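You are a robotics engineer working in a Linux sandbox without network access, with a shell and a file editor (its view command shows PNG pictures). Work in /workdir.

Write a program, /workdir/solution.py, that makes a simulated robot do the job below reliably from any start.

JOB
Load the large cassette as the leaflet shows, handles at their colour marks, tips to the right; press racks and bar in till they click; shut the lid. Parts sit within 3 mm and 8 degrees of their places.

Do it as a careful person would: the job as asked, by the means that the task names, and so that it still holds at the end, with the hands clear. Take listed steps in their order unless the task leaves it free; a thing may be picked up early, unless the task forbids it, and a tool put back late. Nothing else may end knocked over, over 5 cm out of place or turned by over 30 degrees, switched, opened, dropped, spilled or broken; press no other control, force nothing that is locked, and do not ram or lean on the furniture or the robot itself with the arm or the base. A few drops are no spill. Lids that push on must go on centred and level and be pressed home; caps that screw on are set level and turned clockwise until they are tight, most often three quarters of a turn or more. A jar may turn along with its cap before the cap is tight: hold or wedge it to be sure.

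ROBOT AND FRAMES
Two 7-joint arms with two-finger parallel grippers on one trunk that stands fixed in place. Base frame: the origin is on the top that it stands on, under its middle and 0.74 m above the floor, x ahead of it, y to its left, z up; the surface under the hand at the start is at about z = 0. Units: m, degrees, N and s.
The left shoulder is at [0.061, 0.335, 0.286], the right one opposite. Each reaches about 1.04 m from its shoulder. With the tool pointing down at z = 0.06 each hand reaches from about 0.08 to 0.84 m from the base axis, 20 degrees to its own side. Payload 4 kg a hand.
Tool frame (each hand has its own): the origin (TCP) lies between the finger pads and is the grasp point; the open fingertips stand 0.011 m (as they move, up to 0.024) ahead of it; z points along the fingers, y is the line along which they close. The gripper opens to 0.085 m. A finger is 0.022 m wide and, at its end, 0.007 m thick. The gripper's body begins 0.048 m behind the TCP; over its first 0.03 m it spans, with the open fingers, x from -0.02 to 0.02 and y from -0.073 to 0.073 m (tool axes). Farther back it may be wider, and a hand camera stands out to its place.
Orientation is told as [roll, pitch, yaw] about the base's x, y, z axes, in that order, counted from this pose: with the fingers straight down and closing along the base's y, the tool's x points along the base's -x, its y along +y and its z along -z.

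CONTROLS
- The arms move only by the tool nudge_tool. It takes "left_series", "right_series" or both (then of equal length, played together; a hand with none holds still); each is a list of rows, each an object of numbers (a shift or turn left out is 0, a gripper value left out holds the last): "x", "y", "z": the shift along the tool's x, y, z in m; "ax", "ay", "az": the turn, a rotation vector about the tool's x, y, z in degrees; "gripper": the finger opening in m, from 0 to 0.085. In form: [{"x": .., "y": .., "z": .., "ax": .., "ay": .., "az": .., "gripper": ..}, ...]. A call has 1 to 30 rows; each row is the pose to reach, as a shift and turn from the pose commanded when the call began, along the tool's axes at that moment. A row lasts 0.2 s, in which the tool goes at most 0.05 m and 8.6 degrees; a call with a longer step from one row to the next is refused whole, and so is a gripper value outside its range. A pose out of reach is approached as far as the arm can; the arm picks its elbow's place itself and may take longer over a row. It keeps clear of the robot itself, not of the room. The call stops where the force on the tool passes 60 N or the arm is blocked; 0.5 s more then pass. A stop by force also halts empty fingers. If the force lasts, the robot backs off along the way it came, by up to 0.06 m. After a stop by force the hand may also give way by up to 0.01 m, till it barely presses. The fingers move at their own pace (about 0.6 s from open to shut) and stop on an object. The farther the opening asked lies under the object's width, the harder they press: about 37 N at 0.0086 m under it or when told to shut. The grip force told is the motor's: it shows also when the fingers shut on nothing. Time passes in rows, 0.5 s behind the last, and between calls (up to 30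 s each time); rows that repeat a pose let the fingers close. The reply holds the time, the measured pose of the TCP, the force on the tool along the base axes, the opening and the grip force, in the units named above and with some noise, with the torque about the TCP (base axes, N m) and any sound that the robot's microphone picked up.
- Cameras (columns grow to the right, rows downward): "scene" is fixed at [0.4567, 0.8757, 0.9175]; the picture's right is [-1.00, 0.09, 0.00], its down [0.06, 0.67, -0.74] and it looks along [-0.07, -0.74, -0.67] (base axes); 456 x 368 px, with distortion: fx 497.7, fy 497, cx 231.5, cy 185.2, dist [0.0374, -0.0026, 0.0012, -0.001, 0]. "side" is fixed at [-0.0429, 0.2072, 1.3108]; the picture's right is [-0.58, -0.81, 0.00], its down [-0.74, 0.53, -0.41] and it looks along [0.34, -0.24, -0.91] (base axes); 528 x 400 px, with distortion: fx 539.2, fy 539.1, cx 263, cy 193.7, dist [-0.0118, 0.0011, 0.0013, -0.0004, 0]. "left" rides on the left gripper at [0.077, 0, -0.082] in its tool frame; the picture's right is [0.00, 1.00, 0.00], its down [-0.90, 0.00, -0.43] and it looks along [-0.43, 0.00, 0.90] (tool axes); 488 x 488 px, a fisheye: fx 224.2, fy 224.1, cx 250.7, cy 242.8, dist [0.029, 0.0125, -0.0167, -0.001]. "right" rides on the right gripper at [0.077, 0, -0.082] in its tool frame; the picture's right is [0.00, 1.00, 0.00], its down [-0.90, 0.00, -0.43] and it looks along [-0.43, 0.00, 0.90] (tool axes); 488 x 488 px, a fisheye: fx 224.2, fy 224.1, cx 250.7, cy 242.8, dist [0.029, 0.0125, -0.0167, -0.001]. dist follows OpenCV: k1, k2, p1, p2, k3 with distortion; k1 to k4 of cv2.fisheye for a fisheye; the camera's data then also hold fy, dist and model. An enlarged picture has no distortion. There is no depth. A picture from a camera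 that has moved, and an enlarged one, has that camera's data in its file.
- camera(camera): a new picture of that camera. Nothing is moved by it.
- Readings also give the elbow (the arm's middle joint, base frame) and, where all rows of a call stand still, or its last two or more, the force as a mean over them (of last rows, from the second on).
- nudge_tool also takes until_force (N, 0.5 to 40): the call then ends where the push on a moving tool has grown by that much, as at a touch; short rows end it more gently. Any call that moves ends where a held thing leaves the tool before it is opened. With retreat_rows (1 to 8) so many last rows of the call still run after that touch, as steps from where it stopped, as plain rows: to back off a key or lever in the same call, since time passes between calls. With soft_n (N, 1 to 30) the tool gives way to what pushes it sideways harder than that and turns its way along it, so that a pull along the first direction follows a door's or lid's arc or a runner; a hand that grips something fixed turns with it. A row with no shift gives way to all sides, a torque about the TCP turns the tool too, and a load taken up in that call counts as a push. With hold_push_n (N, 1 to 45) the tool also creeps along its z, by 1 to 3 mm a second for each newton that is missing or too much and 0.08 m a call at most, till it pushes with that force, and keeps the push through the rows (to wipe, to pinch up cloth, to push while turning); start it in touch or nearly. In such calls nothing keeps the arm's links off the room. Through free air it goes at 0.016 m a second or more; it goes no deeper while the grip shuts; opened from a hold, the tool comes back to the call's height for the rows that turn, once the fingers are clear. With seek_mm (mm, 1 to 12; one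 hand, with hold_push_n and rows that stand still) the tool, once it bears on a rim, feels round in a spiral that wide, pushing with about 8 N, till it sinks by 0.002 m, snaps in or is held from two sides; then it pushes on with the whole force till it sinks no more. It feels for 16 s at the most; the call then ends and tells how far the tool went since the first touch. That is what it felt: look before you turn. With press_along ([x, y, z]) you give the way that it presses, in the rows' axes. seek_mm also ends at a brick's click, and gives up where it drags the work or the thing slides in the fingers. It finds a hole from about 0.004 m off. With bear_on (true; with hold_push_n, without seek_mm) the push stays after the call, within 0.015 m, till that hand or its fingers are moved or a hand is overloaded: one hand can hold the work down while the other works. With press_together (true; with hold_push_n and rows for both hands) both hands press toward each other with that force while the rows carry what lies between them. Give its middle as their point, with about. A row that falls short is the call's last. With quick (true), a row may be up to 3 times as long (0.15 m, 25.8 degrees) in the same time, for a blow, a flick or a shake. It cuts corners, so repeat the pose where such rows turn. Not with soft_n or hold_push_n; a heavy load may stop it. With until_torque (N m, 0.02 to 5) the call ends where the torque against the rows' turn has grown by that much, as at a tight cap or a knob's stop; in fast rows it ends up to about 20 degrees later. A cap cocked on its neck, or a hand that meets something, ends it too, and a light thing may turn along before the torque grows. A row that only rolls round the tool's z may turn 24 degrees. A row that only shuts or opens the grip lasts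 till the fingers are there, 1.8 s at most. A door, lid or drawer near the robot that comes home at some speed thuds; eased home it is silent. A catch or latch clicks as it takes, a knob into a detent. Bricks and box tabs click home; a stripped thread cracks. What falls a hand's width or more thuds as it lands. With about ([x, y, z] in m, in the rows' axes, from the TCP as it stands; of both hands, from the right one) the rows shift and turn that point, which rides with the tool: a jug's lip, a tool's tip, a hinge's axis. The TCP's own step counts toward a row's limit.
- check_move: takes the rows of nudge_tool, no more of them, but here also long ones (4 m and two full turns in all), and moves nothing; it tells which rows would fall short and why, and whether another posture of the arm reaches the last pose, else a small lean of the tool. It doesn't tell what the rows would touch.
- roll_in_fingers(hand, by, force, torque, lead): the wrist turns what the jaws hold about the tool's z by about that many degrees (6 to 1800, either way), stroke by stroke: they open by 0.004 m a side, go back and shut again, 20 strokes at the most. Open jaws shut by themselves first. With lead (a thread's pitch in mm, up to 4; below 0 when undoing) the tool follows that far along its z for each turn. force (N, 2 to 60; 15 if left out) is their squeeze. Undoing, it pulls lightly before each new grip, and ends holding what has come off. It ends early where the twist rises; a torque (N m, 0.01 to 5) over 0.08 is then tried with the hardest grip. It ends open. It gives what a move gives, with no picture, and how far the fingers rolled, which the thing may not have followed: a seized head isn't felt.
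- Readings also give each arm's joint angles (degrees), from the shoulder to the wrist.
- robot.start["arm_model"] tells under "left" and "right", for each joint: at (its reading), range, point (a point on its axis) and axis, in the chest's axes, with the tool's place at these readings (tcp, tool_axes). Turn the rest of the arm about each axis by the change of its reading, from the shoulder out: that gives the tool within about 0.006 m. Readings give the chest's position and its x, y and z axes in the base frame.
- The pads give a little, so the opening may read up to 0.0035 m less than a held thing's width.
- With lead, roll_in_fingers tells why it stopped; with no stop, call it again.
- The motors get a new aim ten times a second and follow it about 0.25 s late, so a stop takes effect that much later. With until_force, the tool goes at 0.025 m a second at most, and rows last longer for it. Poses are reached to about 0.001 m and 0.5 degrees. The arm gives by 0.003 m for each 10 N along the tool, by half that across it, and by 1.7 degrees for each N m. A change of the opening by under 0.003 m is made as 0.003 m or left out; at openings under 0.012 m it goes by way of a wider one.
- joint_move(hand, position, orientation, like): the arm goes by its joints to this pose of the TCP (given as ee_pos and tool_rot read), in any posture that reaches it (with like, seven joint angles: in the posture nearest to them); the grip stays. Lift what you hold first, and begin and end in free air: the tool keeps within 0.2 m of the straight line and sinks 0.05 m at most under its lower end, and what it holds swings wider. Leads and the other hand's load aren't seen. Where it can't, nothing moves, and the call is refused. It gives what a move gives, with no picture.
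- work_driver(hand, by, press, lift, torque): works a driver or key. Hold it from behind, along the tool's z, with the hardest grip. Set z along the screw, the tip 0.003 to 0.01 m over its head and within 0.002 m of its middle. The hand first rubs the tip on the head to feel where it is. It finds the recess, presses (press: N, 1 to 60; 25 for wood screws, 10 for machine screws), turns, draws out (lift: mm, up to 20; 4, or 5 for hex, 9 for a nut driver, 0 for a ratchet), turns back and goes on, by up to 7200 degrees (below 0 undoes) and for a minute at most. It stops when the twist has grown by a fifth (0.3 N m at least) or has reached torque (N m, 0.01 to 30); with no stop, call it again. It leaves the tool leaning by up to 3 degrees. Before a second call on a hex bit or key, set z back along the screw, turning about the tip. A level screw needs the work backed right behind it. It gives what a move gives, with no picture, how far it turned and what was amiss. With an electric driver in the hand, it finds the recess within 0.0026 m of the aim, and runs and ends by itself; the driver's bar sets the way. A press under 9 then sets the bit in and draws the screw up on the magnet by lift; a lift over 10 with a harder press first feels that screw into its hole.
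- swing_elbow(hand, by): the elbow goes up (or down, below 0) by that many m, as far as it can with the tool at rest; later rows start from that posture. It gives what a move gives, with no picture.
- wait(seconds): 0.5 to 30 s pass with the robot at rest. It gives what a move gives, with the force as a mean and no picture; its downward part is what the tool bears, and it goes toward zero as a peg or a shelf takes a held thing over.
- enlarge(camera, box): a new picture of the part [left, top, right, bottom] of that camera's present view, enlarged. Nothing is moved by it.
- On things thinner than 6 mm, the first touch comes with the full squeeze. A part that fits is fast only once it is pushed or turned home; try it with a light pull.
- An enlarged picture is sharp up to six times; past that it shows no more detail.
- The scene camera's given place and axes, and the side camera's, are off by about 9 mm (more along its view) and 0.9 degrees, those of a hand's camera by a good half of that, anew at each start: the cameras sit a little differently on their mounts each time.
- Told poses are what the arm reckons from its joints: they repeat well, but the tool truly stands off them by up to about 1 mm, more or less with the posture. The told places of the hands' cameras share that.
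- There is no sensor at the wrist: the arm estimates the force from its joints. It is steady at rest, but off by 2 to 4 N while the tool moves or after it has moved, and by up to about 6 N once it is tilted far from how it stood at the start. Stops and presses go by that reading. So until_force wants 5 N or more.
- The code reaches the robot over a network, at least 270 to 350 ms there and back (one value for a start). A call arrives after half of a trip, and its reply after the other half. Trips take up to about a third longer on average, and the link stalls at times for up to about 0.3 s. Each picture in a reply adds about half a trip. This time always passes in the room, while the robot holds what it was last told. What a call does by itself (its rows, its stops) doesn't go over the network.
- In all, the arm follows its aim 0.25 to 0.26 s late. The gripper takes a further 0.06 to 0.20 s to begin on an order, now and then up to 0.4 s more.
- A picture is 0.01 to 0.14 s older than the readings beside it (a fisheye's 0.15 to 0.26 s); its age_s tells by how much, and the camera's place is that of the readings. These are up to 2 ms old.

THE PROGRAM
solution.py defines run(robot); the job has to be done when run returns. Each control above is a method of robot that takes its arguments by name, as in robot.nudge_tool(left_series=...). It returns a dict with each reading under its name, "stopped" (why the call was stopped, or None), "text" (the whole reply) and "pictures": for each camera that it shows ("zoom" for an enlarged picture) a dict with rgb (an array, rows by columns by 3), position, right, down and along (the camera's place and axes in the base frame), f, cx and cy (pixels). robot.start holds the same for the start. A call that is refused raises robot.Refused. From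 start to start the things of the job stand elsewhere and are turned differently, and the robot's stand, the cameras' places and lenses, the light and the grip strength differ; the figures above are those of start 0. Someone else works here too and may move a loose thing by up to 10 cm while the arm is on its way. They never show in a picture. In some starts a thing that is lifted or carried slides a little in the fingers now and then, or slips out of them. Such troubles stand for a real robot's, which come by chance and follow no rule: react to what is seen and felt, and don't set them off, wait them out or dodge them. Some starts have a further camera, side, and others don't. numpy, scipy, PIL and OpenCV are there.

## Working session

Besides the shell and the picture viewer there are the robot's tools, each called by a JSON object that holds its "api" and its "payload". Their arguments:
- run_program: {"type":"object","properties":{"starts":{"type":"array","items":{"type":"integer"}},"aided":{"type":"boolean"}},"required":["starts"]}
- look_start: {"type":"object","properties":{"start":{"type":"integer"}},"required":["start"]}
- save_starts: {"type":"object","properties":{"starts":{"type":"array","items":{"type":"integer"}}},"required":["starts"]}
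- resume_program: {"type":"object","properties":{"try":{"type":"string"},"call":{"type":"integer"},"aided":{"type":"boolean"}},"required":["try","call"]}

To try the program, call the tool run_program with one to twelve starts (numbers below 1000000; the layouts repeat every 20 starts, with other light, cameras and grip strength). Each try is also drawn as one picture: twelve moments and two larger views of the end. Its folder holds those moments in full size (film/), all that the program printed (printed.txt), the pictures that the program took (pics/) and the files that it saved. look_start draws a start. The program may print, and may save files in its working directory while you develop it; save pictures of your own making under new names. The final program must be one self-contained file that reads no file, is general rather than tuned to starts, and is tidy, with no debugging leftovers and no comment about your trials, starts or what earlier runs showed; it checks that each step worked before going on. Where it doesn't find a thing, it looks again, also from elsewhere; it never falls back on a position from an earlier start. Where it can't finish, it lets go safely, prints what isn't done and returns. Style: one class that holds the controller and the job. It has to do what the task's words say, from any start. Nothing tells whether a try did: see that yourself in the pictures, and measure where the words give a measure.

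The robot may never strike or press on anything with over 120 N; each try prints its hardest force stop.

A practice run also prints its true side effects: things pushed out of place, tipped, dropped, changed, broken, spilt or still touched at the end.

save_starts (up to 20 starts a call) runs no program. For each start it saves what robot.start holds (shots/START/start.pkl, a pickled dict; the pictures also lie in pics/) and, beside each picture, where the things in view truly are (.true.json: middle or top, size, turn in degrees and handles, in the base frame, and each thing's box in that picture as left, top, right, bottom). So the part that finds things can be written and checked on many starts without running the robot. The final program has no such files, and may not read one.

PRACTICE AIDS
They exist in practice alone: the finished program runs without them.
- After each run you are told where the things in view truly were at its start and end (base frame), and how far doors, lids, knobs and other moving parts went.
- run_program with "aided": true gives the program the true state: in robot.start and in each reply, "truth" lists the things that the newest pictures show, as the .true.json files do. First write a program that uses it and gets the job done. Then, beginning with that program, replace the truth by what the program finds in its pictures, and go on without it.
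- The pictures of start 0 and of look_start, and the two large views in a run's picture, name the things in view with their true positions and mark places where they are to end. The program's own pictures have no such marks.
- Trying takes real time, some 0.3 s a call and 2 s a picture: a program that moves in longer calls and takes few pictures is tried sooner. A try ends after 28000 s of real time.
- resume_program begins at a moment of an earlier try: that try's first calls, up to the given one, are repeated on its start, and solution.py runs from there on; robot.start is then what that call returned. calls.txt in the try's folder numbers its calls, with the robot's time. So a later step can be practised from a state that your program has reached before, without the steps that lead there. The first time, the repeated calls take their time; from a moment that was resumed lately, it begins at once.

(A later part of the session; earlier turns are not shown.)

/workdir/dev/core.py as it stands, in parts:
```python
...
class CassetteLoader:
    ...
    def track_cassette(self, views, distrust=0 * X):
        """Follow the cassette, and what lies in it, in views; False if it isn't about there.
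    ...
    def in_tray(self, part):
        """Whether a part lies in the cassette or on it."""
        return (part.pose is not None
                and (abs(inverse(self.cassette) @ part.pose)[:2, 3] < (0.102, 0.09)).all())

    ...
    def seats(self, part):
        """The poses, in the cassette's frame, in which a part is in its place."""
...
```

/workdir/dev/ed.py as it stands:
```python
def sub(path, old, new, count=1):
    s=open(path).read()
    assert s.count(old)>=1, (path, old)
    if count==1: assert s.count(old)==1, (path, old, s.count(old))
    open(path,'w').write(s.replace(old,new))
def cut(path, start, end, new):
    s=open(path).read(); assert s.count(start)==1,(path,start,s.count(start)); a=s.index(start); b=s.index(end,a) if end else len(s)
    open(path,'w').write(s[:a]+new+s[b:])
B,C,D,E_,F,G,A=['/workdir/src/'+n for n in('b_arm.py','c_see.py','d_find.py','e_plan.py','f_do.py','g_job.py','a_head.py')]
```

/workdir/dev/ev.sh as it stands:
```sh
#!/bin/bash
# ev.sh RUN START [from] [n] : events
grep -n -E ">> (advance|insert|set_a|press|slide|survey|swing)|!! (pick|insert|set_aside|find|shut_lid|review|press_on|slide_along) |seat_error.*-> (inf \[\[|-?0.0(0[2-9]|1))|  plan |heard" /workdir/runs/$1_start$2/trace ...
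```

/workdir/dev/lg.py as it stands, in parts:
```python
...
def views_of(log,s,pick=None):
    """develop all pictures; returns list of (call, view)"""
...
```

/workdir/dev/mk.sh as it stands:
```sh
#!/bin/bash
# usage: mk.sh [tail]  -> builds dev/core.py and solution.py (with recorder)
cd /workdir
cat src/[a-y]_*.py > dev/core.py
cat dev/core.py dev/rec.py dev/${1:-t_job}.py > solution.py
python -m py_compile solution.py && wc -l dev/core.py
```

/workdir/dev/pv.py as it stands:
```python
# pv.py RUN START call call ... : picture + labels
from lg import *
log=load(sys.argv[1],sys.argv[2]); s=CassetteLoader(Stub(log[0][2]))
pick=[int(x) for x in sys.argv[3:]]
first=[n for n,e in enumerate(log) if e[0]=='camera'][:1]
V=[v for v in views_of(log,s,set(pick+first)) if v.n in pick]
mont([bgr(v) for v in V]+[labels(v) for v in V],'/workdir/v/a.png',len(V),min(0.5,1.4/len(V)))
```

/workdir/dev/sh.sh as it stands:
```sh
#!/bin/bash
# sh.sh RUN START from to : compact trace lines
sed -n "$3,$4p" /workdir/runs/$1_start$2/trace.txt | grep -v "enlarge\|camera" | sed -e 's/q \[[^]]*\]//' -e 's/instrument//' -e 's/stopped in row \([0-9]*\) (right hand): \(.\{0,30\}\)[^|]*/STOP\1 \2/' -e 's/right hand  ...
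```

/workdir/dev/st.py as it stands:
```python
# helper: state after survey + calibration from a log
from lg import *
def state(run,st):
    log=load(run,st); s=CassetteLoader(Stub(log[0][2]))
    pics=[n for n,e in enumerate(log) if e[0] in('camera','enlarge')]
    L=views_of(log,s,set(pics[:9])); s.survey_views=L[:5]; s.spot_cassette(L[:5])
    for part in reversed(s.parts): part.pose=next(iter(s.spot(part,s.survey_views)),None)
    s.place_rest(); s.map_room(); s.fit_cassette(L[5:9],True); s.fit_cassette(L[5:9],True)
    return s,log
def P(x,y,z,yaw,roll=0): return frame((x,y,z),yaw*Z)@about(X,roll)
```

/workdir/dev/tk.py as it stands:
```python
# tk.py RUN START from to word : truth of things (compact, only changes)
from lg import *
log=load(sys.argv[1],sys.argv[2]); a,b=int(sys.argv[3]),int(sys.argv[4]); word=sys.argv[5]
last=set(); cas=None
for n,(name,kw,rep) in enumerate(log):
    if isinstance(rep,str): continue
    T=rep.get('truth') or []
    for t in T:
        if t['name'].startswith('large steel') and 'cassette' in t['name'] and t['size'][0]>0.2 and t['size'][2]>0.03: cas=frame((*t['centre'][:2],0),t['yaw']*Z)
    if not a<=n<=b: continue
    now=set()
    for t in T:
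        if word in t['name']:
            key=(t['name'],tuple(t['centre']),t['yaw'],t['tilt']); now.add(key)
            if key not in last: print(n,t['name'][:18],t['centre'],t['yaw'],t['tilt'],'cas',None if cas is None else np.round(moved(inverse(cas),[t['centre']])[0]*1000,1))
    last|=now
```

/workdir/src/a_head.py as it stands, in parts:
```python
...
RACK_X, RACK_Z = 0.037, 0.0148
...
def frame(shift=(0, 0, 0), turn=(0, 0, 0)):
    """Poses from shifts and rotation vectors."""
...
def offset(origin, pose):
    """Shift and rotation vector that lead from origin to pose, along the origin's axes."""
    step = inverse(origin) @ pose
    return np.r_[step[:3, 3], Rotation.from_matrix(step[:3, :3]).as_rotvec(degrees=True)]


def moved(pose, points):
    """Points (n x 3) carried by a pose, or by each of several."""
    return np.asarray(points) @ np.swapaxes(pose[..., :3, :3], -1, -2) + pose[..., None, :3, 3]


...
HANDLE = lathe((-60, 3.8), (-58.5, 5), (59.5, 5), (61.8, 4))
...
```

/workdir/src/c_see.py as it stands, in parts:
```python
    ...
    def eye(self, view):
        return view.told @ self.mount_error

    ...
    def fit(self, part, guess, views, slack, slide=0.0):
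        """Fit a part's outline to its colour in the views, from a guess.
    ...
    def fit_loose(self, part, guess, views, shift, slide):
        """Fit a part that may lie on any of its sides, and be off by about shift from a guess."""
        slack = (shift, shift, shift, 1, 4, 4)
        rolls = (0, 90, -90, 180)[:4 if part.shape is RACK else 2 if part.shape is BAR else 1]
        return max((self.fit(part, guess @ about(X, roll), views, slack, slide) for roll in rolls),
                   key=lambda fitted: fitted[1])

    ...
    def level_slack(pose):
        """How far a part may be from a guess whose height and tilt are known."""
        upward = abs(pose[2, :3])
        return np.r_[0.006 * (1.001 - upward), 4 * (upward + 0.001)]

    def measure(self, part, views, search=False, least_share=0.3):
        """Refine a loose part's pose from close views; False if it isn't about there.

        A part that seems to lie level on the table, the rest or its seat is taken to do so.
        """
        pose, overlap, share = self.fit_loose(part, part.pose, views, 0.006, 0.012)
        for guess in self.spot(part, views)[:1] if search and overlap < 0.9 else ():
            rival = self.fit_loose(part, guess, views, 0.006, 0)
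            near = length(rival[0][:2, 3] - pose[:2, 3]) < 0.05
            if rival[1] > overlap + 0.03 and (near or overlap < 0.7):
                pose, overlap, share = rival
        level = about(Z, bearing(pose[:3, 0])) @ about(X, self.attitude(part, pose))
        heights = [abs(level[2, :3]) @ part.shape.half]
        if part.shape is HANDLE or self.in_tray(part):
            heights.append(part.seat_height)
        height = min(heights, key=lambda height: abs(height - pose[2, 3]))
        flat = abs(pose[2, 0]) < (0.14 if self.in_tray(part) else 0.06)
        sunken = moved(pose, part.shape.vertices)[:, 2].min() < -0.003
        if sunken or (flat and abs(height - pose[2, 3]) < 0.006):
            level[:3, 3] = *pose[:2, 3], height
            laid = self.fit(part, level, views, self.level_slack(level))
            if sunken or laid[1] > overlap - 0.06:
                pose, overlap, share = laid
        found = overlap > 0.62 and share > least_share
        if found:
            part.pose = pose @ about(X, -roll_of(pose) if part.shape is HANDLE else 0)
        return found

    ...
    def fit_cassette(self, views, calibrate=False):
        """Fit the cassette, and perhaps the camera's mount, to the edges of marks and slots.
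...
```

```bash
cd /workdir/dev; cat > t26.py <<'EOF'
from st import *
s,log=state('018','44'); print(offset(np.eye(4),s.mount_error))
V=views_of(log,s,{207,210}); c=P(0.259,-0.567,0,5.1); s.cassette=c
for p in s.parts: p.pose=p.seat=None
for p,x in zip(s.racks,(-RACK_X,RACK_X)): p.seat=frame((x,0,RACK_Z),90*Z); p.pose=c@p.seat
for p in s.instruments:
    if p.colour in ('blue','black'): p.seat=s.seats(p)[0]; p.pose=c@p.seat
print(s.track_cassette(V)); k=s.cassette
for v in V:
    s.cassette=k; print(s.fit_cassette([v]),offset(k,s.cassette))
s.cassette=k; p=s.instruments[5]
for W in (V[:1],V[1:],V):
    f=s.fit_loose(p,p.pose,W,0.006,0.012); l=s.fit(p,p.pose,W,s.level_slack(p.pose),0.006)
    print(offset(p.pose,f[0])[:3]*1000,f[1],offset(p.pose,l[0])[:3]*1000,l[1])
print([log[n][2]['right_joint angles'] for n in (206,209)])
EOF
python t26.py
```

```text
[ 0.0017 -0.001  -0.0024  0.1302 -0.5908 -0.5908]
True
0.991701244813278 [-0.0003  0.0002  0.      0.      0.      0.0837]
1.0 [ 0.0002 -0.0007  0.      0.      0.      0.1555]
[-2.3012  0.2553 -1.2819] 0.9369960007867305 [-3.1542 -0.0094 -0.    ] 0.9421568627450979
[-2.1013 -1.8112 -0.9085] 0.9435990945674044 [-2.2053 -1.6304 -0.    ] 0.9462318201851037
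[-3.3118 -0.8528  4.0102] 0.940476439661328 [-2.2042 -1.0576  0.0003] 0.8512181371615781
[[-38.2, 7.8, -2.3, 131.3, 0.6, 40.8, -84.3], [-72.2, 5.7, -18.2, 134.1, 2.8, 40.4, 111.9]]
```

```bash
cd /workdir/dev; cat > e.py <<'EOF'
from ed import *
cut(C,"        heights = [abs(level[2, :3]) @ part.shape.half]","        found = overlap > 0.62",'''        heights = [abs(level[2, :3]) @ part.shape.half]
        if part.shape is HANDLE or self.in_tray(part):
            heights.append(part.seat_height)
        height = min(heights, key=lambda height: abs(height - pose[2, 3]))
        # In the tray, nothing but its seat can hold a part at about that height.
        tilt, loss = (0.14, 0.2) if self.in_tray(part) else (0.06, 0.06)
        sunken = moved(pose, part.shape.vertices)[:, 2].min() < -0.003
        if sunken or (abs(pose[2, 0]) < tilt and abs(height - pose[2, 3]) < 0.006):
            level[:3, 3] = *pose[:2, 3], height
            laid = self.fit(part, level, views, self.level_slack(level))
            if sunken or laid[1] > overlap - loss:
                pose, overlap, share = laid
''')
EOF
python e.py; ./mk.sh; ./sh.sh 018 28 162 186 150 | grep -v "^#"; python tk.py 018 28 1 135 "black s" | cut -c1-150; grep -n "^#12[0-9] enl" ../runs/018_start28/trace.txt; python pv.py 018 28 120;  ./ev.sh 018 28 186 40
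```

```text
1622 dev/core.py
>> advance [black  P(0.2246 0.1039 0.0190 y93.6 p-0.3 r0.0)]
>> find [black  P(0.2246 0.1039 0.0190 y93.6 p-0.3 r0.0)]
   spot black  P(0.2246 0.1039 0.0190 y93.6 p-0.3 r0.0) -> [P(0.2238 0.0751 0.0070 y93.9 p-1.0 r-0.0)]  
   measure black  P(0.2239 0.0737 0.0050 y93.9 p0.0 r-0.0) -> True  ov=0.78/1.00
   measure black  P(0.2228 0.0937 0.0190 y93.8 p-0.0 r0.0) -> True  ov=0.78/1.00
   measure purple  P(0.1899 0.1012 0.0190 y93.9 p0.0 r0.0) -> True  ov=0.89/0.95
   measure green  P(0.2857 0.1073 0.0190 y93.8 p0.0 r-0.0) -> True  ov=0.88/1.00
   measure red  P(0.1581 0.0981 0.0190 y93.8 p-0.0 r0.0) -> True  ov=0.85/0.95
   measure yellow  P(0.3175 0.1098 0.0190 y93.8 p0.0 r-0.0) -> True  ov=0.92/1.00
   measure blue  P(0.2538 0.1060 0.0190 y93.8 p0.0 r0.0) -> True  ov=0.90/1.00
   seat_error black  P(0.2228 0.0937 0.0190 y-86.2 p0.0 r0.0) -> inf [] 
   plan black  P(0.2228 0.0937 0.0190 y-86.2 p0.0 r0.0) -> plan c=6.5 seat=P(-0.0150 -0.0625 0.0190 y0.0 p0.0 r-14.0) roll=0 g=P(0.0008 0.0050 0.0199 
>> pick [black  P(0.2228 0.0937 0.0190 y-86.2 p0.0 r0.0)]
  !! pick the black  is no longer where it was
  !! advance the black  is no longer where it was
1 black spatula [0.223, 0.084, 0.019] -86.0 11 cas [ 62.6 197.8  19. ]
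184:#120 enlarge [132, 82, 382, 333]
191:#123 enlarge [148, 40, 355, 247]
193:#125 enlarge [206, 72, 400, 266]
199:#128 enlarge [91, 20, 421, 350]
195:>> advance [black P(.222 .093 .019 y-86 p0 r0)]
211: plan c=8 seat -.015 y0 r-14 roll=0 g=P(.000 .005 .019 y-177 p-9 r-165) 
224:>> insert []
247:>> advance [blue P(.253 .105 .019 y93 p0 r-0)]
261: plan c=16 seat=None roll=0 g=P(.005 .000 .020 y180 p-10 r180) 
273:>> set_aside []
284:>> advance [blue P(.405 .105 .005 y90 p0 r0)]
297: plan c=5 seat -.015 y0 r14 roll=0 g=P(-.035 .000 .025 y-0 p-20 r180) 
308:>> insert []
331:>> advance [yellow P(.317 .110 .019 y93 p-0 r0)]
344: plan c=1 seat -.015 y0 r7 roll=0 g=P(.014 .002 .020 y178 p9 r-172) 
356:>> insert []
381:>> advance [red P(.158 .098 .019 y93 p-0 r-0)]
392: plan c=7 seat=None roll=0 g=P(.005 .000 .020 y180 p-10 r180) 
404:>> set_aside []
414:>> advance [red P(.405 .105 .005 y-90 p0 r0)]
425: plan c=0 seat -.015 y0 r0 roll=0 g=P(.009 .000 .022 y-0 p-10 r180) 
438:>> insert []
464:>> advance [green P(.285 .108 .019 y93 p0 r-0)]
486: plan c=3 seat -.015 y0 r14 roll=0 g=P(.014 .005 .019 y-2 p-9 r165) 
498:>> insert []
527:>> advance [purple P(.190 .102 .019 y93 p-0 r-0)]
537: plan c=9 seat=None roll=0 g=P(.005 .000 .020 y180 p-10 r180) 
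549:>> set_aside []
564:>> advance [purple P(.405 .105 .005 y90 p0 r0)]
575: plan c=1 seat -.015 y0 r0 roll=0 g=P(.013 .000 .022 y-0 p-20 r180) 
586:>> insert []
618:>> advance [holding bar P(.283 -.326 .008 y164 p-0 r-0)]
629: plan c=5 seat .000 y-90 r0 roll=0 g=P(.016 .000 .022 y180 p-20 r180) 
643:>> insert []
653:#386 heard: snap
668:>> swing_lid []
680:>> press_on [~]
689:#414 heard: click
```

View /workdir/v/a.png

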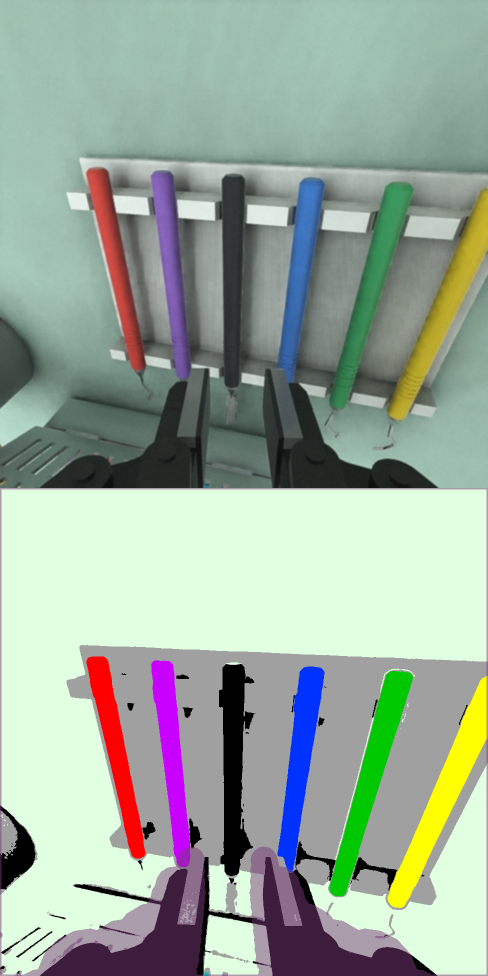

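{"api": "run_program", "payload": {"starts": [63,65,67,69,70,71,72,73,74,76,77,79], "aided": true}}

```text
start 63: the program ran to its end; ended at 736 s after 374 calls; force stops 0; side effects: none; picture: runs/019_start63/film.png
truly, at the start (base frame, m): large steel cassette middle [0.346, -0.418, 0.018], turned -6.0 degrees; blue mirror middle [0.361, -0.218, 0.019], turned -92.0 degrees; yellow probe middle [0.425, -0.216, 0.019], turned -92.0 degrees; red scaler middle [0.265, -0.21, 0.019], turned -92.0 degrees; green plugger middle [0.393, -0.215, 0.019], turned -92.0 degrees; purple burnisher middle [0.297, -0.211, 0.019], turned -92.0 degrees; black spatula middle [0.329, -0.216, 0.019], turned -92.0 degrees; notched rack middle [0.265, -0.582, 0.009], turned -101.0 degrees; notched rack middle [0.157, -0.648, 0.006], turned 100.0 degrees; orange holding bar middle [0.452, -0.609, 0.005], turned 142.0 degrees; leaflet middle [0.608, -0.194, 0.133], turned -96.0 degrees; large cassette lid middle [0.359, -0.291, 0.125], turned to 112.0 degrees (shut 0.0, open 112.0); instrument rest middle [0.345, -0.199, 0.01], turned -92.0 degrees; mouth prop middle [0.35, -0.95, 0.129], turned 110.0 degrees; red waste tray middle [0.28, 0.06, 0.014], turned -90.0 degrees; ultraviolet cabinet door middle [0.432, -1.024, 0.237], turned to 0.0 degrees (shut 0.0, open 110.0)
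truly, at the end (base frame, m): large steel cassette middle [0.347, -0.416, 0.018], turned -6.0 degrees; blue mirror middle [0.361, -0.355, 0.019], turned -6.0 degrees; yellow probe middle [0.353, -0.378, 0.019], turned -6.0 degrees; red scaler middle [0.35, -0.403, 0.019], turned -6.0 degrees; green plugger middle [0.347, -0.428, 0.019], turned -6.0 degrees; purple burnisher middle [0.345, -0.454, 0.019], turned -6.0 degrees; black spatula middle [0.345, -0.479, 0.019], turned -6.0 degrees; notched rack middle [0.384, -0.42, 0.015], turned 174.0 degrees; notched rack middle [0.31, -0.412, 0.015], turned -5.0 degrees; orange holding bar middle [0.347, -0.416, 0.029], turned -5.0 degrees; large cassette lid middle [0.347, -0.418, 0.037], turned to -0.0 degrees (shut 0.0, open 112.0); instrument rest middle [0.347, -0.199, 0.01], turned -92.0 degrees; leaflet middle [0.608, -0.194, 0.133], turned -96.0 degrees; clogged strainer middle [0.26, 0.415, 0.04], turned -90.0 degrees; green trap lid middle [0.29, 0.25, 0.107], turned -90.0 degrees
truly, parts that move: large cassette lid turns from 0 (shut) to 112 (open) degrees: 112 at the start, -0 to 112 on the way, -0 at the end; ultraviolet cabinet door turns from 0 (shut) to 110 (open) degrees: 0 at the start, 0 to 0 on the way, 0 at the end
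The cassette is loaded and shut.
t=736 picks=122211111

start 65: the program ran to its end; ended at 778 s after 417 calls; force stops 0; side effects: none; picture: runs/019_start65/film.png
truly, at the start (base frame, m): large steel cassette middle [0.342, -0.088, 0.018], turned -88.0 degrees; blue mirror middle [0.424, 0.125, 0.019], turned -87.0 degrees; yellow probe middle [0.487, 0.133, 0.019], turned -87.0 degrees; red scaler middle [0.328, 0.125, 0.019], turned -87.0 degrees; green plugger middle [0.455, 0.132, 0.019], turned -87.0 degrees; purple burnisher middle [0.36, 0.126, 0.019], turned -87.0 degrees; black spatula middle [0.392, 0.125, 0.019], turned -87.0 degrees; notched rack middle [0.389, -0.26, 0.006], turned 95.0 degrees; notched rack middle [0.473, -0.346, 0.006], turned -91.0 degrees; orange holding bar middle [0.211, -0.323, 0.005], turned -100.0 degrees; large cassette lid middle [0.47, -0.084, 0.125], turned to 112.0 degrees (shut 0.0, open 112.0); leaflet middle [0.647, 0.176, 0.133], turned -88.0 degrees; instrument rest middle [0.406, 0.143, 0.01], turned -87.0 degrees; red waste tray middle [0.28, 0.36, 0.014], turned -90.0 degrees; green trap lid middle [0.29, 0.55, 0.107], turned -90.0 degrees; suction trap middle [0.29, 0.55, 0.049], turned -90.0 degrees
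truly, at the end (base frame, m): large steel cassette middle [0.343, -0.088, 0.018], turned -88.0 degrees; blue mirror middle [0.406, -0.091, 0.019], turned -88.0 degrees; yellow probe middle [0.381, -0.088, 0.019], turned -88.0 degrees; red scaler middle [0.356, -0.089, 0.019], turned -88.0 degrees; green plugger middle [0.331, -0.089, 0.019], turned -88.0 degrees; purple burnisher middle [0.305, -0.09, 0.019], turned -88.0 degrees; black spatula middle [0.28, -0.095, 0.019], turned -88.0 degrees; notched rack middle [0.344, -0.125, 0.015], turned -88.0 degrees; notched rack middle [0.341, -0.051, 0.015], turned -88.0 degrees; orange holding bar middle [0.343, -0.088, 0.029], turned 92.0 degrees; large cassette lid middle [0.341, -0.088, 0.037], turned to -0.0 degrees (shut 0.0, open 112.0); green trap lid middle [0.29, 0.55, 0.107], turned -90.0 degrees; suction trap middle [0.29, 0.55, 0.049], turned -90.0 degrees; instrument rest middle [0.411, 0.143, 0.01], turned -86.0 degrees; clogged strainer middle [0.26, 0.715, 0.04], turned -90.0 degrees
truly, parts that move: large cassette lid turns from 0 (shut) to 112 (open) degrees: 112 at the start, -0 to 112 on the way, -0 at the end; ultraviolet cabinet door turns from 0 (shut) to 110 (open) degrees: 0 at the start, 0 to 0 on the way, 0 at the end; ultraviolet cabinet power switch turns from 0 (shut) to 50 (open) degrees: -0 at the start, -0 to -0 on the way, -0 at the end
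Setback: the fingers missed the second rack
Setback: the second rack does not go in
Setback: the second rack does not go in
The cassette is loaded and shut.
t=778 picks=251111111

start 67: the program ran to its end; ended at 645 s after 320 calls; force stops 0; side effects: none; picture: runs/019_start67/film.png
truly, at the start (base frame, m): large steel cassette middle [0.272, -0.133, 0.018], turned -4.0 degrees; blue mirror middle [0.243, 0.134, 0.019], turned -125.0 degrees; yellow probe middle [0.298, 0.101, 0.019], turned -125.0 degrees; red scaler middle [0.167, 0.193, 0.019], turned -125.0 degrees; green plugger middle [0.272, 0.12, 0.019], turned -125.0 degrees; purple burnisher middle [0.193, 0.175, 0.019], turned -125.0 degrees; black spatula middle [0.218, 0.153, 0.019], turned -125.0 degrees; notched rack middle [0.214, -0.259, 0.009], turned -96.0 degrees; notched rack middle [0.391, -0.289, 0.009], turned -96.0 degrees; orange holding bar middle [0.439, -0.353, 0.005], turned 102.0 degrees; large cassette lid middle [0.281, -0.006, 0.125], turned to 112.0 degrees (shut 0.0, open 112.0); leaflet middle [0.604, 0.201, 0.133], turned -85.0 degrees; instrument rest middle [0.24, 0.159, 0.01], turned -125.0 degrees; red waste tray middle [0.28, 0.36, 0.014], turned -90.0 degrees
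truly, at the end (base frame, m): large steel cassette middle [0.27, -0.132, 0.018], turned -3.0 degrees; blue mirror middle [0.28, -0.07, 0.019], turned -3.0 degrees; yellow probe middle [0.273, -0.095, 0.019], turned -3.0 degrees; red scaler middle [0.271, -0.12, 0.019], turned -3.0 degrees; green plugger middle [0.27, -0.144, 0.019], turned -3.0 degrees; purple burnisher middle [0.27, -0.17, 0.019], turned -4.0 degrees; black spatula middle [0.271, -0.195, 0.019], turned -4.0 degrees; notched rack middle [0.307, -0.135, 0.015], turned 177.0 degrees; notched rack middle [0.233, -0.13, 0.015], turned -4.0 degrees; orange holding bar middle [0.27, -0.132, 0.029], turned 177.0 degrees; large cassette lid middle [0.27, -0.135, 0.037], turned to -0.0 degrees (shut 0.0, open 112.0); green trap lid middle [0.29, 0.55, 0.107], turned -90.0 degrees; suction trap middle [0.29, 0.55, 0.049], turned -90.0 degrees; clogged strainer middle [0.26, 0.715, 0.04], turned -90.0 degrees; instrument rest middle [0.242, 0.158, 0.01], turned -125.0 degrees
truly, parts that move: large cassette lid turns from 0 (shut) to 112 (open) degrees: 112 at the start, -0 to 112 on the way, -0 at the end; ultraviolet cabinet door turns from 0 (shut) to 110 (open) degrees: 0 at the start, 0 to 0 on the way, 0 at the end; ultraviolet cabinet power switch turns from 0 (shut) to 50 (open) degrees: -0 at the start, -0 to -0 on the way, -0 at the end
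The cassette is loaded and shut.
t=645 picks=111111111

start 69: the program ran to its end; ended at 629 s after 345 calls; force stops 0; side effects: none; picture: runs/019_start69/film.png
truly, at the start (base frame, m): large steel cassette middle [0.438, -0.324, 0.018], turned -166.0 degrees; blue mirror middle [0.347, -0.047, 0.019], turned -106.0 degrees; yellow probe middle [0.41, -0.061, 0.019], turned -106.0 degrees; red scaler middle [0.256, -0.016, 0.019], turned -106.0 degrees; green plugger middle [0.379, -0.052, 0.019], turned -106.0 degrees; purple burnisher middle [0.287, -0.025, 0.019], turned -106.0 degrees; black spatula middle [0.317, -0.038, 0.019], turned -106.0 degrees; notched rack middle [0.184, -0.384, 0.006], turned -151.0 degrees; notched rack middle [0.155, -0.563, 0.006], turned -165.0 degrees; orange holding bar middle [0.386, -0.561, 0.005], turned 118.0 degrees; large cassette lid middle [0.469, -0.447, 0.125], turned to 112.0 degrees (shut 0.0, open 112.0); instrument rest middle [0.336, -0.025, 0.01], turned -106.0 degrees; leaflet middle [0.598, 0.031, 0.133], turned -92.0 degrees; red waste tray middle [0.28, 0.16, 0.014], turned -90.0 degrees; mouth prop middle [0.35, -0.85, 0.129], turned 110.0 degrees; green trap lid middle [0.29, 0.35, 0.107], turned -90.0 degrees
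truly, at the end (base frame, m): large steel cassette middle [0.438, -0.318, 0.018], turned -166.0 degrees; blue mirror middle [0.446, -0.38, 0.019], turned -166.0 degrees; yellow probe middle [0.445, -0.355, 0.019], turned -166.0 degrees; red scaler middle [0.44, -0.33, 0.019], turned -166.0 degrees; green plugger middle [0.434, -0.306, 0.019], turned -166.0 degrees; purple burnisher middle [0.426, -0.282, 0.019], turned -166.0 degrees; black spatula middle [0.418, -0.259, 0.019], turned -166.0 degrees; notched rack middle [0.402, -0.327, 0.015], turned -166.0 degrees; notched rack middle [0.474, -0.309, 0.015], turned -166.0 degrees; orange holding bar middle [0.438, -0.318, 0.029], turned 14.0 degrees; large cassette lid middle [0.437, -0.315, 0.037], turned to -0.0 degrees (shut 0.0, open 112.0); instrument rest middle [0.339, -0.026, 0.01], turned -106.0 degrees; green trap lid middle [0.29, 0.35, 0.107], turned -90.0 degrees; clogged strainer middle [0.26, 0.515, 0.04], turned -90.0 degrees; leaflet middle [0.598, 0.031, 0.133], turned -92.0 degrees; suction trap middle [0.29, 0.35, 0.049], turned -90.0 degrees
truly, parts that move: large cassette lid turns from 0 (shut) to 112 (open) degrees: 112 at the start, -0 to 112 on the way, -0 at the end; ultraviolet cabinet door turns from 0 (shut) to 110 (open) degrees: 0 at the start, 0 to 0 on the way, 0 at the end
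The cassette is loaded and shut.
t=628 picks=231111111

start 70: the program ran to its end; ended at 725 s after 373 calls; force stops 0; side effects: none; picture: runs/019_start70/film.png
truly, at the start (base frame, m): large steel cassette middle [0.417, -0.083, 0.018], turned 88.0 degrees; blue mirror middle [0.334, 0.18, 0.019], turned -76.0 degrees; yellow probe middle [0.395, 0.2, 0.019], turned -76.0 degrees; red scaler middle [0.24, 0.161, 0.019], turned -76.0 degrees; green plugger middle [0.364, 0.192, 0.019], turned -76.0 degrees; purple burnisher middle [0.271, 0.169, 0.019], turned -76.0 degrees; black spatula middle [0.303, 0.173, 0.019], turned -76.0 degrees; notched rack middle [0.201, -0.212, 0.006], turned -97.0 degrees; notched rack middle [0.37, -0.284, 0.009], turned -95.0 degrees; orange holding bar middle [0.44, -0.348, 0.005], turned 91.0 degrees; large cassette lid middle [0.29, -0.077, 0.125], turned to 112.0 degrees (shut 0.0, open 112.0); instrument rest middle [0.314, 0.194, 0.01], turned -76.0 degrees; leaflet middle [0.66, 0.257, 0.133], turned -90.0 degrees; red waste tray middle [0.28, 0.41, 0.014], turned -90.0 degrees
truly, at the end (base frame, m): large steel cassette middle [0.418, -0.082, 0.018], turned 88.0 degrees; blue mirror middle [0.355, -0.073, 0.019], turned 88.0 degrees; yellow probe middle [0.38, -0.079, 0.019], turned 88.0 degrees; red scaler middle [0.405, -0.08, 0.019], turned 88.0 degrees; green plugger middle [0.43, -0.081, 0.019], turned 88.0 degrees; purple burnisher middle [0.455, -0.082, 0.019], turned 88.0 degrees; black spatula middle [0.481, -0.079, 0.019], turned 88.0 degrees; notched rack middle [0.416, -0.119, 0.015], turned 88.0 degrees; notched rack middle [0.419, -0.045, 0.015], turned -92.0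 degrees; orange holding bar middle [0.418, -0.082, 0.029], turned 88.0 degrees; large cassette lid middle [0.42, -0.082, 0.037], turned to -0.0 degrees (shut 0.0, open 112.0); green trap lid middle [0.29, 0.6, 0.107], turned -90.0 degrees; suction trap middle [0.29, 0.6, 0.049], turned -90.0 degrees; instrument rest middle [0.314, 0.194, 0.01], turned -76.0 degrees; clogged strainer middle [0.26, 0.765, 0.04], turned -90.0 degrees; red waste tray middle [0.28, 0.41, 0.014], turned -90.0 degrees
truly, parts that move: large cassette lid turns from 0 (shut) to 112 (open) degrees: 112 at the start, -0 to 112 on the way, -0 at the end; ultraviolet cabinet door turns from 0 (shut) to 110 (open) degrees: 0 at the start, 0 to 0 on the way, 0 at the end; ultraviolet cabinet power switch turns from 0 (shut) to 50 (open) degrees: -0 at the start, -0 to -0 on the way, -0 at the end
Setback: stopped in row 13 (right hand): the held thing left the tool; the commanded pose is now the measured one
The cassette is loaded and shut.
t=725 picks=311111111

start 71: the program ran to its end; ended at 991 s after 527 calls; force stops 0; side effects: none; picture: runs/019_start71/film.png
truly, at the start (base frame, m): large steel cassette middle [0.256, -0.097, 0.018], turned 177.0 degrees; blue mirror middle [0.291, 0.108, 0.019], turned -94.0 degrees; yellow probe middle [0.355, 0.108, 0.019], turned -94.0 degrees; red scaler middle [0.196, 0.119, 0.019], turned -94.0 degrees; green plugger middle [0.324, 0.11, 0.019], turned -94.0 degrees; purple burnisher middle [0.228, 0.116, 0.019], turned -94.0 degrees; black spatula middle [0.259, 0.111, 0.019], turned -94.0 degrees; notched rack middle [0.421, -0.108, 0.006], turned 4.0 degrees; notched rack middle [0.344, -0.274, 0.006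], turned 84.0 degrees; orange holding bar middle [0.205, -0.35, 0.005], turned -114.0 degrees; leaflet middle [0.608, 0.157, 0.133], turned -75.0 degrees; large cassette lid middle [0.249, -0.224, 0.125], turned to 112.0 degrees (shut 0.0, open 112.0); instrument rest middle [0.276, 0.127, 0.01], turned -94.0 degrees; red waste tray middle [0.28, 0.36, 0.014], turned -90.0 degrees
truly, at the end (base frame, m): large steel cassette middle [0.256, -0.098, 0.018], turned 177.0 degrees; blue mirror middle [0.246, -0.16, 0.019], turned 177.0 degrees; yellow probe middle [0.253, -0.136, 0.019], turned 177.0 degrees; red scaler middle [0.254, -0.111, 0.019], turned 177.0 degrees; green plugger middle [0.256, -0.086, 0.019], turned 177.0 degrees; purple burnisher middle [0.256, -0.061, 0.019], turned 177.0 degrees; black spatula middle [0.255, -0.035, 0.019], turned 177.0 degrees; notched rack middle [0.22, -0.096, 0.015], turned 177.0 degrees; notched rack middle [0.293, -0.1, 0.015], turned -3.0 degrees; orange holding bar middle [0.441, -0.174, 0.005], turned 0.0 degrees; large cassette lid middle [0.25, -0.226, 0.125], turned to 112.0 degrees (shut 0.0, open 112.0); green trap lid middle [0.29, 0.55, 0.107], turned -90.0 degrees; instrument rest middle [0.277, 0.127, 0.01], turned -94.0 degrees; suction trap middle [0.29, 0.55, 0.049], turned -90.0 degrees
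truly, parts that move: large cassette lid turns from 0 (shut) to 112 (open) degrees: 112 at the start, 112 to 112 on the way, 112 at the end; ultraviolet cabinet door turns from 0 (shut) to 110 (open) degrees: 0 at the start, 0 to 0 on the way, 0 at the end; ultraviolet cabinet power switch turns from 0 (shut) to 50 (open) degrees: -0 at the start, -0 to -0 on the way, -0 at the end
Setback: the arm fell short
Setback: the arm fell short
Setback: the arm fell short
Setback: the arm fell short
Setback: the arm fell short
Setback: the arm fell short
Setback: the arm fell short
Setback: the arm fell short
Setback: the arm fell short
Setback: the arm fell short
Setback: the arm fell short
Not done: the holding bar is not in place; the lid is not latched.
t=990 picks=221111115

start 72: the program ran to its end; ended at 688 s after 366 calls; force stops 0; side effects: none; picture: runs/019_start72/film.png
truly, at the start (base frame, m): large steel cassette middle [0.268, -0.11, 0.018], turned 8.0 degrees; blue mirror middle [0.325, 0.129, 0.019], turned -70.0 degrees; yellow probe middle [0.384, 0.155, 0.019], turned -70.0 degrees; red scaler middle [0.233, 0.101, 0.019], turned -70.0 degrees; green plugger middle [0.353, 0.144, 0.019], turned -70.0 degrees; purple burnisher middle [0.263, 0.112, 0.019], turned -70.0 degrees; black spatula middle [0.294, 0.119, 0.019], turned -70.0 degrees; notched rack middle [0.37, -0.243, 0.009], turned -86.0 degrees; notched rack middle [0.334, -0.33, 0.006], turned 121.0 degrees; orange holding bar middle [0.292, -0.432, 0.005], turned -68.0 degrees; leaflet middle [0.646, 0.12, 0.133], turned -95.0 degrees; instrument rest middle [0.303, 0.141, 0.01], turned -70.0 degrees; red waste tray middle [0.28, 0.36, 0.014], turned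 -90.0 degrees; large cassette lid middle [0.251, 0.016, 0.125], turned to 112.0 degrees (shut 0.0, open 112.0); green trap lid middle [0.29, 0.55, 0.107], turned -90.0 degrees; ultraviolet cabinet door middle [0.432, -0.724, 0.237], turned to 0.0 degrees (shut 0.0, open 110.0)
truly, at the end (base frame, m): large steel cassette middle [0.269, -0.112, 0.018], turned 7.0 degrees; blue mirror middle [0.268, -0.049, 0.019], turned 6.0 degrees; yellow probe middle [0.268, -0.074, 0.019], turned 7.0 degrees; red scaler middle [0.271, -0.1, 0.019], turned 6.0 degrees; green plugger middle [0.273, -0.124, 0.019], turned 7.0 degrees; purple burnisher middle [0.276, -0.149, 0.019], turned 7.0 degrees; black spatula middle [0.281, -0.174, 0.019], turned 7.0 degrees; notched rack middle [0.306, -0.108, 0.015], turned 7.0 degrees; notched rack middle [0.232, -0.117, 0.015], turned 7.0 degrees; orange holding bar middle [0.269, -0.112, 0.029], turned 7.0 degrees; large cassette lid middle [0.269, -0.115, 0.037], turned to -0.0 degrees (shut 0.0, open 112.0); green trap lid middle [0.29, 0.55, 0.107], turned -90.0 degrees; suction trap middle [0.29, 0.55, 0.049], turned -90.0 degrees; instrument rest middle [0.304, 0.141, 0.01], turned -70.0 degrees; clogged strainer middle [0.26, 0.715, 0.04], turned -90.0 degrees
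truly, parts that move: large cassette lid turns from 0 (shut) to 112 (open) degrees: 112 at the start, -0 to 112 on the way, -0 at the end; ultraviolet cabinet door turns from 0 (shut) to 110 (open) degrees: 0 at the start, 0 to 0 on the way, 0 at the end; ultraviolet cabinet power switch turns from 0 (shut) to 50 (open) degrees: -0 at the start, -0 to -0 on the way, -0 at the end
The cassette is loaded and shut.
t=688 picks=121211131

start 73: the program ran to its end; ended at 665 s after 342 calls; force stops 0; side effects: none; picture: runs/019_start73/film.png
truly, at the start (base frame, m): large steel cassette middle [0.361, -0.111, 0.018], turned 13.0 degrees; blue mirror middle [0.368, 0.153, 0.019], turned -64.0 degrees; yellow probe middle [0.424, 0.186, 0.019], turned -64.0 degrees; red scaler middle [0.28, 0.115, 0.019], turned -64.0 degrees; green plugger middle [0.395, 0.171, 0.019], turned -64.0 degrees; purple burnisher middle [0.309, 0.129, 0.019], turned -64.0 degrees; black spatula middle [0.339, 0.14, 0.019], turned -64.0 degrees; notched rack middle [0.364, -0.259, 0.009], turned -84.0 degrees; notched rack middle [0.307, -0.297, 0.009], turned -92.0 degrees; orange holding bar middle [0.222, -0.381, 0.005], turned -64.0 degrees; large cassette lid middle [0.332, 0.013, 0.125], turned to 112.0 degrees (shut 0.0, open 112.0); leaflet middle [0.611, 0.208, 0.133], turned -95.0 degrees; instrument rest middle [0.345, 0.162, 0.01], turned -64.0 degrees; red waste tray middle [0.28, 0.36, 0.014], turned -90.0 degrees
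truly, at the end (base frame, m): large steel cassette middle [0.36, -0.111, 0.018], turned 13.0 degrees; blue mirror middle [0.353, -0.048, 0.019], turned 13.0 degrees; yellow probe middle [0.355, -0.073, 0.019], turned 13.0 degrees; red scaler middle [0.358, -0.098, 0.019], turned 13.0 degrees; green plugger middle [0.365, -0.122, 0.019], turned 13.0 degrees; purple burnisher middle [0.37, -0.146, 0.019], turned 13.0 degrees; black spatula middle [0.379, -0.171, 0.019], turned 13.0 degrees; notched rack middle [0.396, -0.102, 0.015], turned -167.0 degrees; notched rack middle [0.324, -0.119, 0.015], turned -167.0 degrees; orange holding bar middle [0.36, -0.111, 0.029], turned -167.0 degrees; large cassette lid middle [0.361, -0.113, 0.037], turned to -0.0 degrees (shut 0.0, open 112.0); green trap lid middle [0.29, 0.55, 0.107], turned -90.0 degrees; suction trap middle [0.29, 0.55, 0.049], turned -90.0 degrees; instrument rest middle [0.347, 0.163, 0.01], turned -64.0 degrees; clogged strainer middle [0.26, 0.715, 0.04], turned -90.0 degrees
truly, parts that move: large cassette lid turns from 0 (shut) to 112 (open) degrees: 112 at the start, -0 to 112 on the way, -0 at the end; ultraviolet cabinet door turns from 0 (shut) to 110 (open) degrees: 0 at the start, 0 to 0 on the way, 0 at the end
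Setback: the blue instrument does not go in
Setback: stopped in row 7 (right hand): the held thing left the tool; the commanded pose is now the measured one
The cassette is loaded and shut.
t=665 picks=111111131

start 74: the program ran to its end; ended at 816 s after 425 calls; force stops 0; side effects: none; picture: runs/019_start74/film.png
truly, at the start (base frame, m): large steel cassette middle [0.203, -0.046, 0.018], turned -90.0 degrees; blue mirror middle [0.288, 0.188, 0.019], turned -73.0 degrees; yellow probe middle [0.348, 0.21, 0.019], turned -73.0 degrees; red scaler middle [0.195, 0.164, 0.019], turned -73.0 degrees; green plugger middle [0.318, 0.201, 0.019], turned -73.0 degrees; purple burnisher middle [0.226, 0.174, 0.019], turned -73.0 degrees; black spatula middle [0.257, 0.179, 0.019], turned -73.0 degrees; notched rack middle [0.273, -0.226, 0.006], turned 118.0 degrees; notched rack middle [0.221, -0.333, 0.006], turned 96.0 degrees; orange holding bar middle [0.446, -0.258, 0.005], turned 172.0 degrees; large cassette lid middle [0.331, -0.047, 0.125], turned to 112.0 degrees (shut 0.0, open 112.0); leaflet middle [0.554, 0.197, 0.133], turned -78.0 degrees; instrument rest middle [0.267, 0.201, 0.01], turned -73.0 degrees; red waste tray middle [0.23, 0.41, 0.014], turned -90.0 degrees; green trap lid middle [0.24, 0.6, 0.107], turned -90.0 degrees
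truly, at the end (base frame, m): large steel cassette middle [0.201, -0.047, 0.018], turned -89.0 degrees; blue mirror middle [0.264, -0.054, 0.019], turned -89.0 degrees; yellow probe middle [0.239, -0.05, 0.019], turned -89.0 degrees; red scaler middle [0.214, -0.049, 0.019], turned -89.0 degrees; green plugger middle [0.189, -0.049, 0.019], turned -89.0 degrees; purple burnisher middle [0.164, -0.05, 0.019], turned -90.0 degrees; black spatula middle [0.138, -0.053, 0.019], turned -90.0 degrees; notched rack middle [0.201, -0.01, 0.015], turned 91.0 degrees; notched rack middle [0.202, -0.084, 0.015], turned -90.0 degrees; orange holding bar middle [0.201, -0.047, 0.029], turned -90.0 degrees; large cassette lid middle [0.199, -0.047, 0.037], turned to -0.0 degrees (shut 0.0, open 112.0); green trap lid middle [0.24, 0.6, 0.107], turned -90.0 degrees; suction trap middle [0.24, 0.6, 0.049], turned -90.0 degrees; clogged strainer middle [0.21, 0.765, 0.04], turned -90.0 degrees; instrument rest middle [0.27, 0.202, 0.01], turned -73.0 degrees; red waste tray middle [0.23, 0.41, 0.014], turned -90.0 degrees
truly, parts that move: large cassette lid turns from 0 (shut) to 112 (open) degrees: 112 at the start, -0 to 112 on the way, -0 at the end; ultraviolet cabinet door turns from 0 (shut) to 110 (open) degrees: 0 at the start, 0 to 0 on the way, 0 at the end; ultraviolet cabinet power switch turns from 0 (shut) to 50 (open) degrees: -0 at the start, -0 to -0 on the way, -0 at the end
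Setback: stopped in row 15 (right hand): the held thing left the tool; the commanded pose is now the measured one
Setback: the second rack does not go in
Setback: stopped in row 7 (right hand): the held thing left the tool; the commanded pose is now the measured one
The cassette is loaded and shut.
t=816 picks=251111121

start 76: the program ran to its end; ended at 584 s after 319 calls; force stops 0; side effects: none; picture: runs/019_start76/film.png
truly, at the start (base frame, m): large steel cassette middle [0.354, -0.093, 0.018], turned -91.0 degrees; blue mirror middle [0.299, 0.155, 0.019], turned -86.0 degrees; yellow probe middle [0.362, 0.164, 0.019], turned -86.0 degrees; red scaler middle [0.203, 0.152, 0.019], turned -86.0 degrees; green plugger middle [0.331, 0.161, 0.019], turned -86.0 degrees; purple burnisher middle [0.235, 0.155, 0.019], turned -86.0 degrees; black spatula middle [0.267, 0.153, 0.019], turned -86.0 degrees; notched rack middle [0.299, -0.223, 0.006], turned -92.0 degrees; notched rack middle [0.3, -0.329, 0.009], turned -71.0 degrees; orange holding bar middle [0.143, -0.15, 0.005], turned -149.0 degrees; large cassette lid middle [0.482, -0.096, 0.125], turned to 112.0 degrees (shut 0.0, open 112.0); leaflet middle [0.67, 0.163, 0.133], turned -90.0 degrees; instrument rest middle [0.281, 0.172, 0.01], turned -86.0 degrees; red waste tray middle [0.28, 0.36, 0.014], turned -90.0 degrees
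truly, at the end (base frame, m): large steel cassette middle [0.353, -0.092, 0.018], turned -91.0 degrees; blue mirror middle [0.415, -0.1, 0.019], turned -91.0 degrees; yellow probe middle [0.391, -0.094, 0.019], turned -91.0 degrees; red scaler middle [0.366, -0.094, 0.019], turned -91.0 degrees; green plugger middle [0.341, -0.093, 0.019], turned -91.0 degrees; purple burnisher middle [0.316, -0.093, 0.019], turned -92.0 degrees; black spatula middle [0.29, -0.095, 0.019], turned -91.0 degrees; notched rack middle [0.354, -0.055, 0.015], turned -91.0 degrees; notched rack middle [0.352, -0.129, 0.015], turned -91.0 degrees; orange holding bar middle [0.353, -0.092, 0.029], turned -91.0 degrees; large cassette lid middle [0.351, -0.092, 0.037], turned to -0.0 degrees (shut 0.0, open 112.0); green trap lid middle [0.29, 0.55, 0.107], turned -90.0 degrees; instrument rest middle [0.281, 0.172, 0.01], turned -86.0 degrees; suction trap middle [0.29, 0.55, 0.049], turned -90.0 degrees; clogged strainer middle [0.26, 0.715, 0.04], turned -90.0 degrees
truly, parts that move: large cassette lid turns from 0 (shut) to 112 (open) degrees: 112 at the start, -0 to 112 on the way, -0 at the end; ultraviolet cabinet door turns from 0 (shut) to 110 (open) degrees: 0 at the start, 0 to 0 on the way, 0 at the end; ultraviolet cabinet power switch turns from 0 (shut) to 50 (open) degrees: -0 at the start, -0 to -0 on the way, -0 at the end
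Setback: stopped in row 2 (right hand): the arm was blocked; the commanded pose is now the measured one
The cassette is loaded and shut.
t=583 picks=211111111

start 77: the program ran to its end; ended at 945 s after 492 calls; force stops 0; side effects: none; picture: runs/019_start77/film.png
truly, at the start (base frame, m): large steel cassette middle [0.471, -0.19, 0.018], turned 142.0 degrees; blue mirror middle [0.312, 0.138, 0.019], turned -73.0 degrees; yellow probe middle [0.372, 0.161, 0.019], turned -73.0 degrees; red scaler middle [0.219, 0.115, 0.019], turned -73.0 degrees; green plugger middle [0.342, 0.152, 0.019], turned -73.0 degrees; purple burnisher middle [0.25, 0.124, 0.019], turned -73.0 degrees; black spatula middle [0.281, 0.13, 0.019], turned -73.0 degrees; notched rack middle [0.279, -0.432, 0.006], turned 99.0 degrees; notched rack middle [0.201, -0.243, 0.006], turned 3.0 degrees; orange holding bar middle [0.433, -0.359, 0.005], turned 93.0 degrees; large cassette lid middle [0.392, -0.29, 0.125], turned to 112.0 degrees (shut 0.0, open 112.0); leaflet middle [0.597, 0.205, 0.133], turned -96.0 degrees; instrument rest middle [0.291, 0.151, 0.01], turned -73.0 degrees; red waste tray middle [0.28, 0.36, 0.014], turned -90.0 degrees
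truly, at the end (base frame, m): large steel cassette middle [0.47, -0.191, 0.018], turned 142.0 degrees; blue mirror middle [0.427, -0.237, 0.019], turned 142.0 degrees; yellow probe middle [0.446, -0.22, 0.019], turned 142.0 degrees; red scaler middle [0.461, -0.2, 0.019], turned 142.0 degrees; green plugger middle [0.478, -0.181, 0.019], turned 142.0 degrees; purple burnisher middle [0.491, -0.16, 0.019], turned 142.0 degrees; black spatula middle [0.504, -0.138, 0.019], turned 142.0 degrees; notched rack middle [0.5, -0.214, 0.015], turned 142.0 degrees; notched rack middle [0.441, -0.168, 0.015], turned 142.0 degrees; orange holding bar middle [0.47, -0.191, 0.029], turned -38.0 degrees; large cassette lid middle [0.472, -0.189, 0.037], turned to -0.0 degrees (shut 0.0, open 112.0); green trap lid middle [0.29, 0.55, 0.107], turned -90.0 degrees; suction trap middle [0.29, 0.55, 0.049], turned -90.0 degrees; leaflet middle [0.597, 0.205, 0.133], turned -96.0 degrees; instrument rest middle [0.293, 0.152, 0.01], turned -73.0 degrees
truly, parts that move: large cassette lid turns from 0 (shut) to 112 (open) degrees: 112 at the start, -0 to 112 on the way, -0 at the end; ultraviolet cabinet door turns from 0 (shut) to 110 (open) degrees: 0 at the start, 0 to 0 on the way, 0 at the end; ultraviolet cabinet power switch turns from 0 (shut) to 50 (open) degrees: -0 at the start, -0 to -0 on the way, -0 at the end
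Setback: stopped in row 8 (right hand): the held thing left the tool; the commanded pose is now the measured one
Setback: the fingers missed the holding bar
Setback: the fingers missed the holding bar
Setback: the fingers missed the holding bar
The cassette is loaded and shut.
t=945 picks=432111115

start 79: the program ran to its end; ended at 703 s after 368 calls; force stops 0; side effects: none; picture: runs/019_start79/film.png
truly, at the start (base frame, m): large steel cassette middle [0.323, -0.311, 0.018], turned -88.0 degrees; blue mirror middle [0.216, -0.056, 0.019], turned -70.0 degrees; yellow probe middle [0.274, -0.03, 0.019], turned -70.0 degrees; red scaler middle [0.124, -0.084, 0.019], turned -70.0 degrees; green plugger middle [0.244, -0.041, 0.019], turned -70.0 degrees; purple burnisher middle [0.154, -0.073, 0.019], turned -70.0 degrees; black spatula middle [0.185, -0.066, 0.019], turned -70.0 degrees; notched rack middle [0.383, -0.514, 0.006], turned 67.0 degrees; notched rack middle [0.152, -0.583, 0.006], turned -77.0 degrees; orange holding bar middle [0.172, -0.485, 0.005], turned -113.0 degrees; large cassette lid middle [0.45, -0.307, 0.125], turned to 112.0 degrees (shut 0.0, open 112.0); leaflet middle [0.613, -0.085, 0.133], turned -85.0 degrees; mouth prop middle [0.35, -0.85, 0.129], turned 110.0 degrees; ultraviolet cabinet door middle [0.433, -0.924, 0.237], turned to 0.0 degrees (shut 0.0, open 110.0)
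truly, at the end (base frame, m): large steel cassette middle [0.321, -0.311, 0.018], turned -89.0 degrees; blue mirror middle [0.383, -0.317, 0.019], turned -89.0 degrees; yellow probe middle [0.359, -0.311, 0.019], turned -89.0 degrees; red scaler middle [0.334, -0.313, 0.019], turned -89.0 degrees; green plugger middle [0.309, -0.313, 0.019], turned -89.0 degrees; purple burnisher middle [0.284, -0.312, 0.019], turned -89.0 degrees; black spatula middle [0.258, -0.316, 0.019], turned -89.0 degrees; notched rack middle [0.321, -0.348, 0.015], turned 91.0 degrees; notched rack middle [0.32, -0.274, 0.015], turned 91.0 degrees; orange holding bar middle [0.321, -0.311, 0.029], turned -89.0 degrees; large cassette lid middle [0.318, -0.311, 0.037], turned to -0.0 degrees (shut 0.0, open 112.0); instrument rest middle [0.195, -0.044, 0.01], turned -70.0 degrees; green trap lid middle [0.29, 0.35, 0.107], turned -90.0 degrees; clogged strainer middle [0.26, 0.515, 0.04], turned -90.0 degrees; leaflet middle [0.613, -0.085, 0.133], turned -85.0 degrees; suction trap middle [0.29, 0.35, 0.049], turned -90.0 degrees
truly, parts that move: large cassette lid turns from 0 (shut) to 112 (open) degrees: 112 at the start, -0 to 112 on the way, -0 at the end; ultraviolet cabinet door turns from 0 (shut) to 110 (open) degrees: 0 at the start, 0 to 0 on the way, 0 at the end
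Setback: the arm fell short
Setback: the fingers met something by the first rack
The cassette is loaded and shut.
t=703 picks=421111111
```

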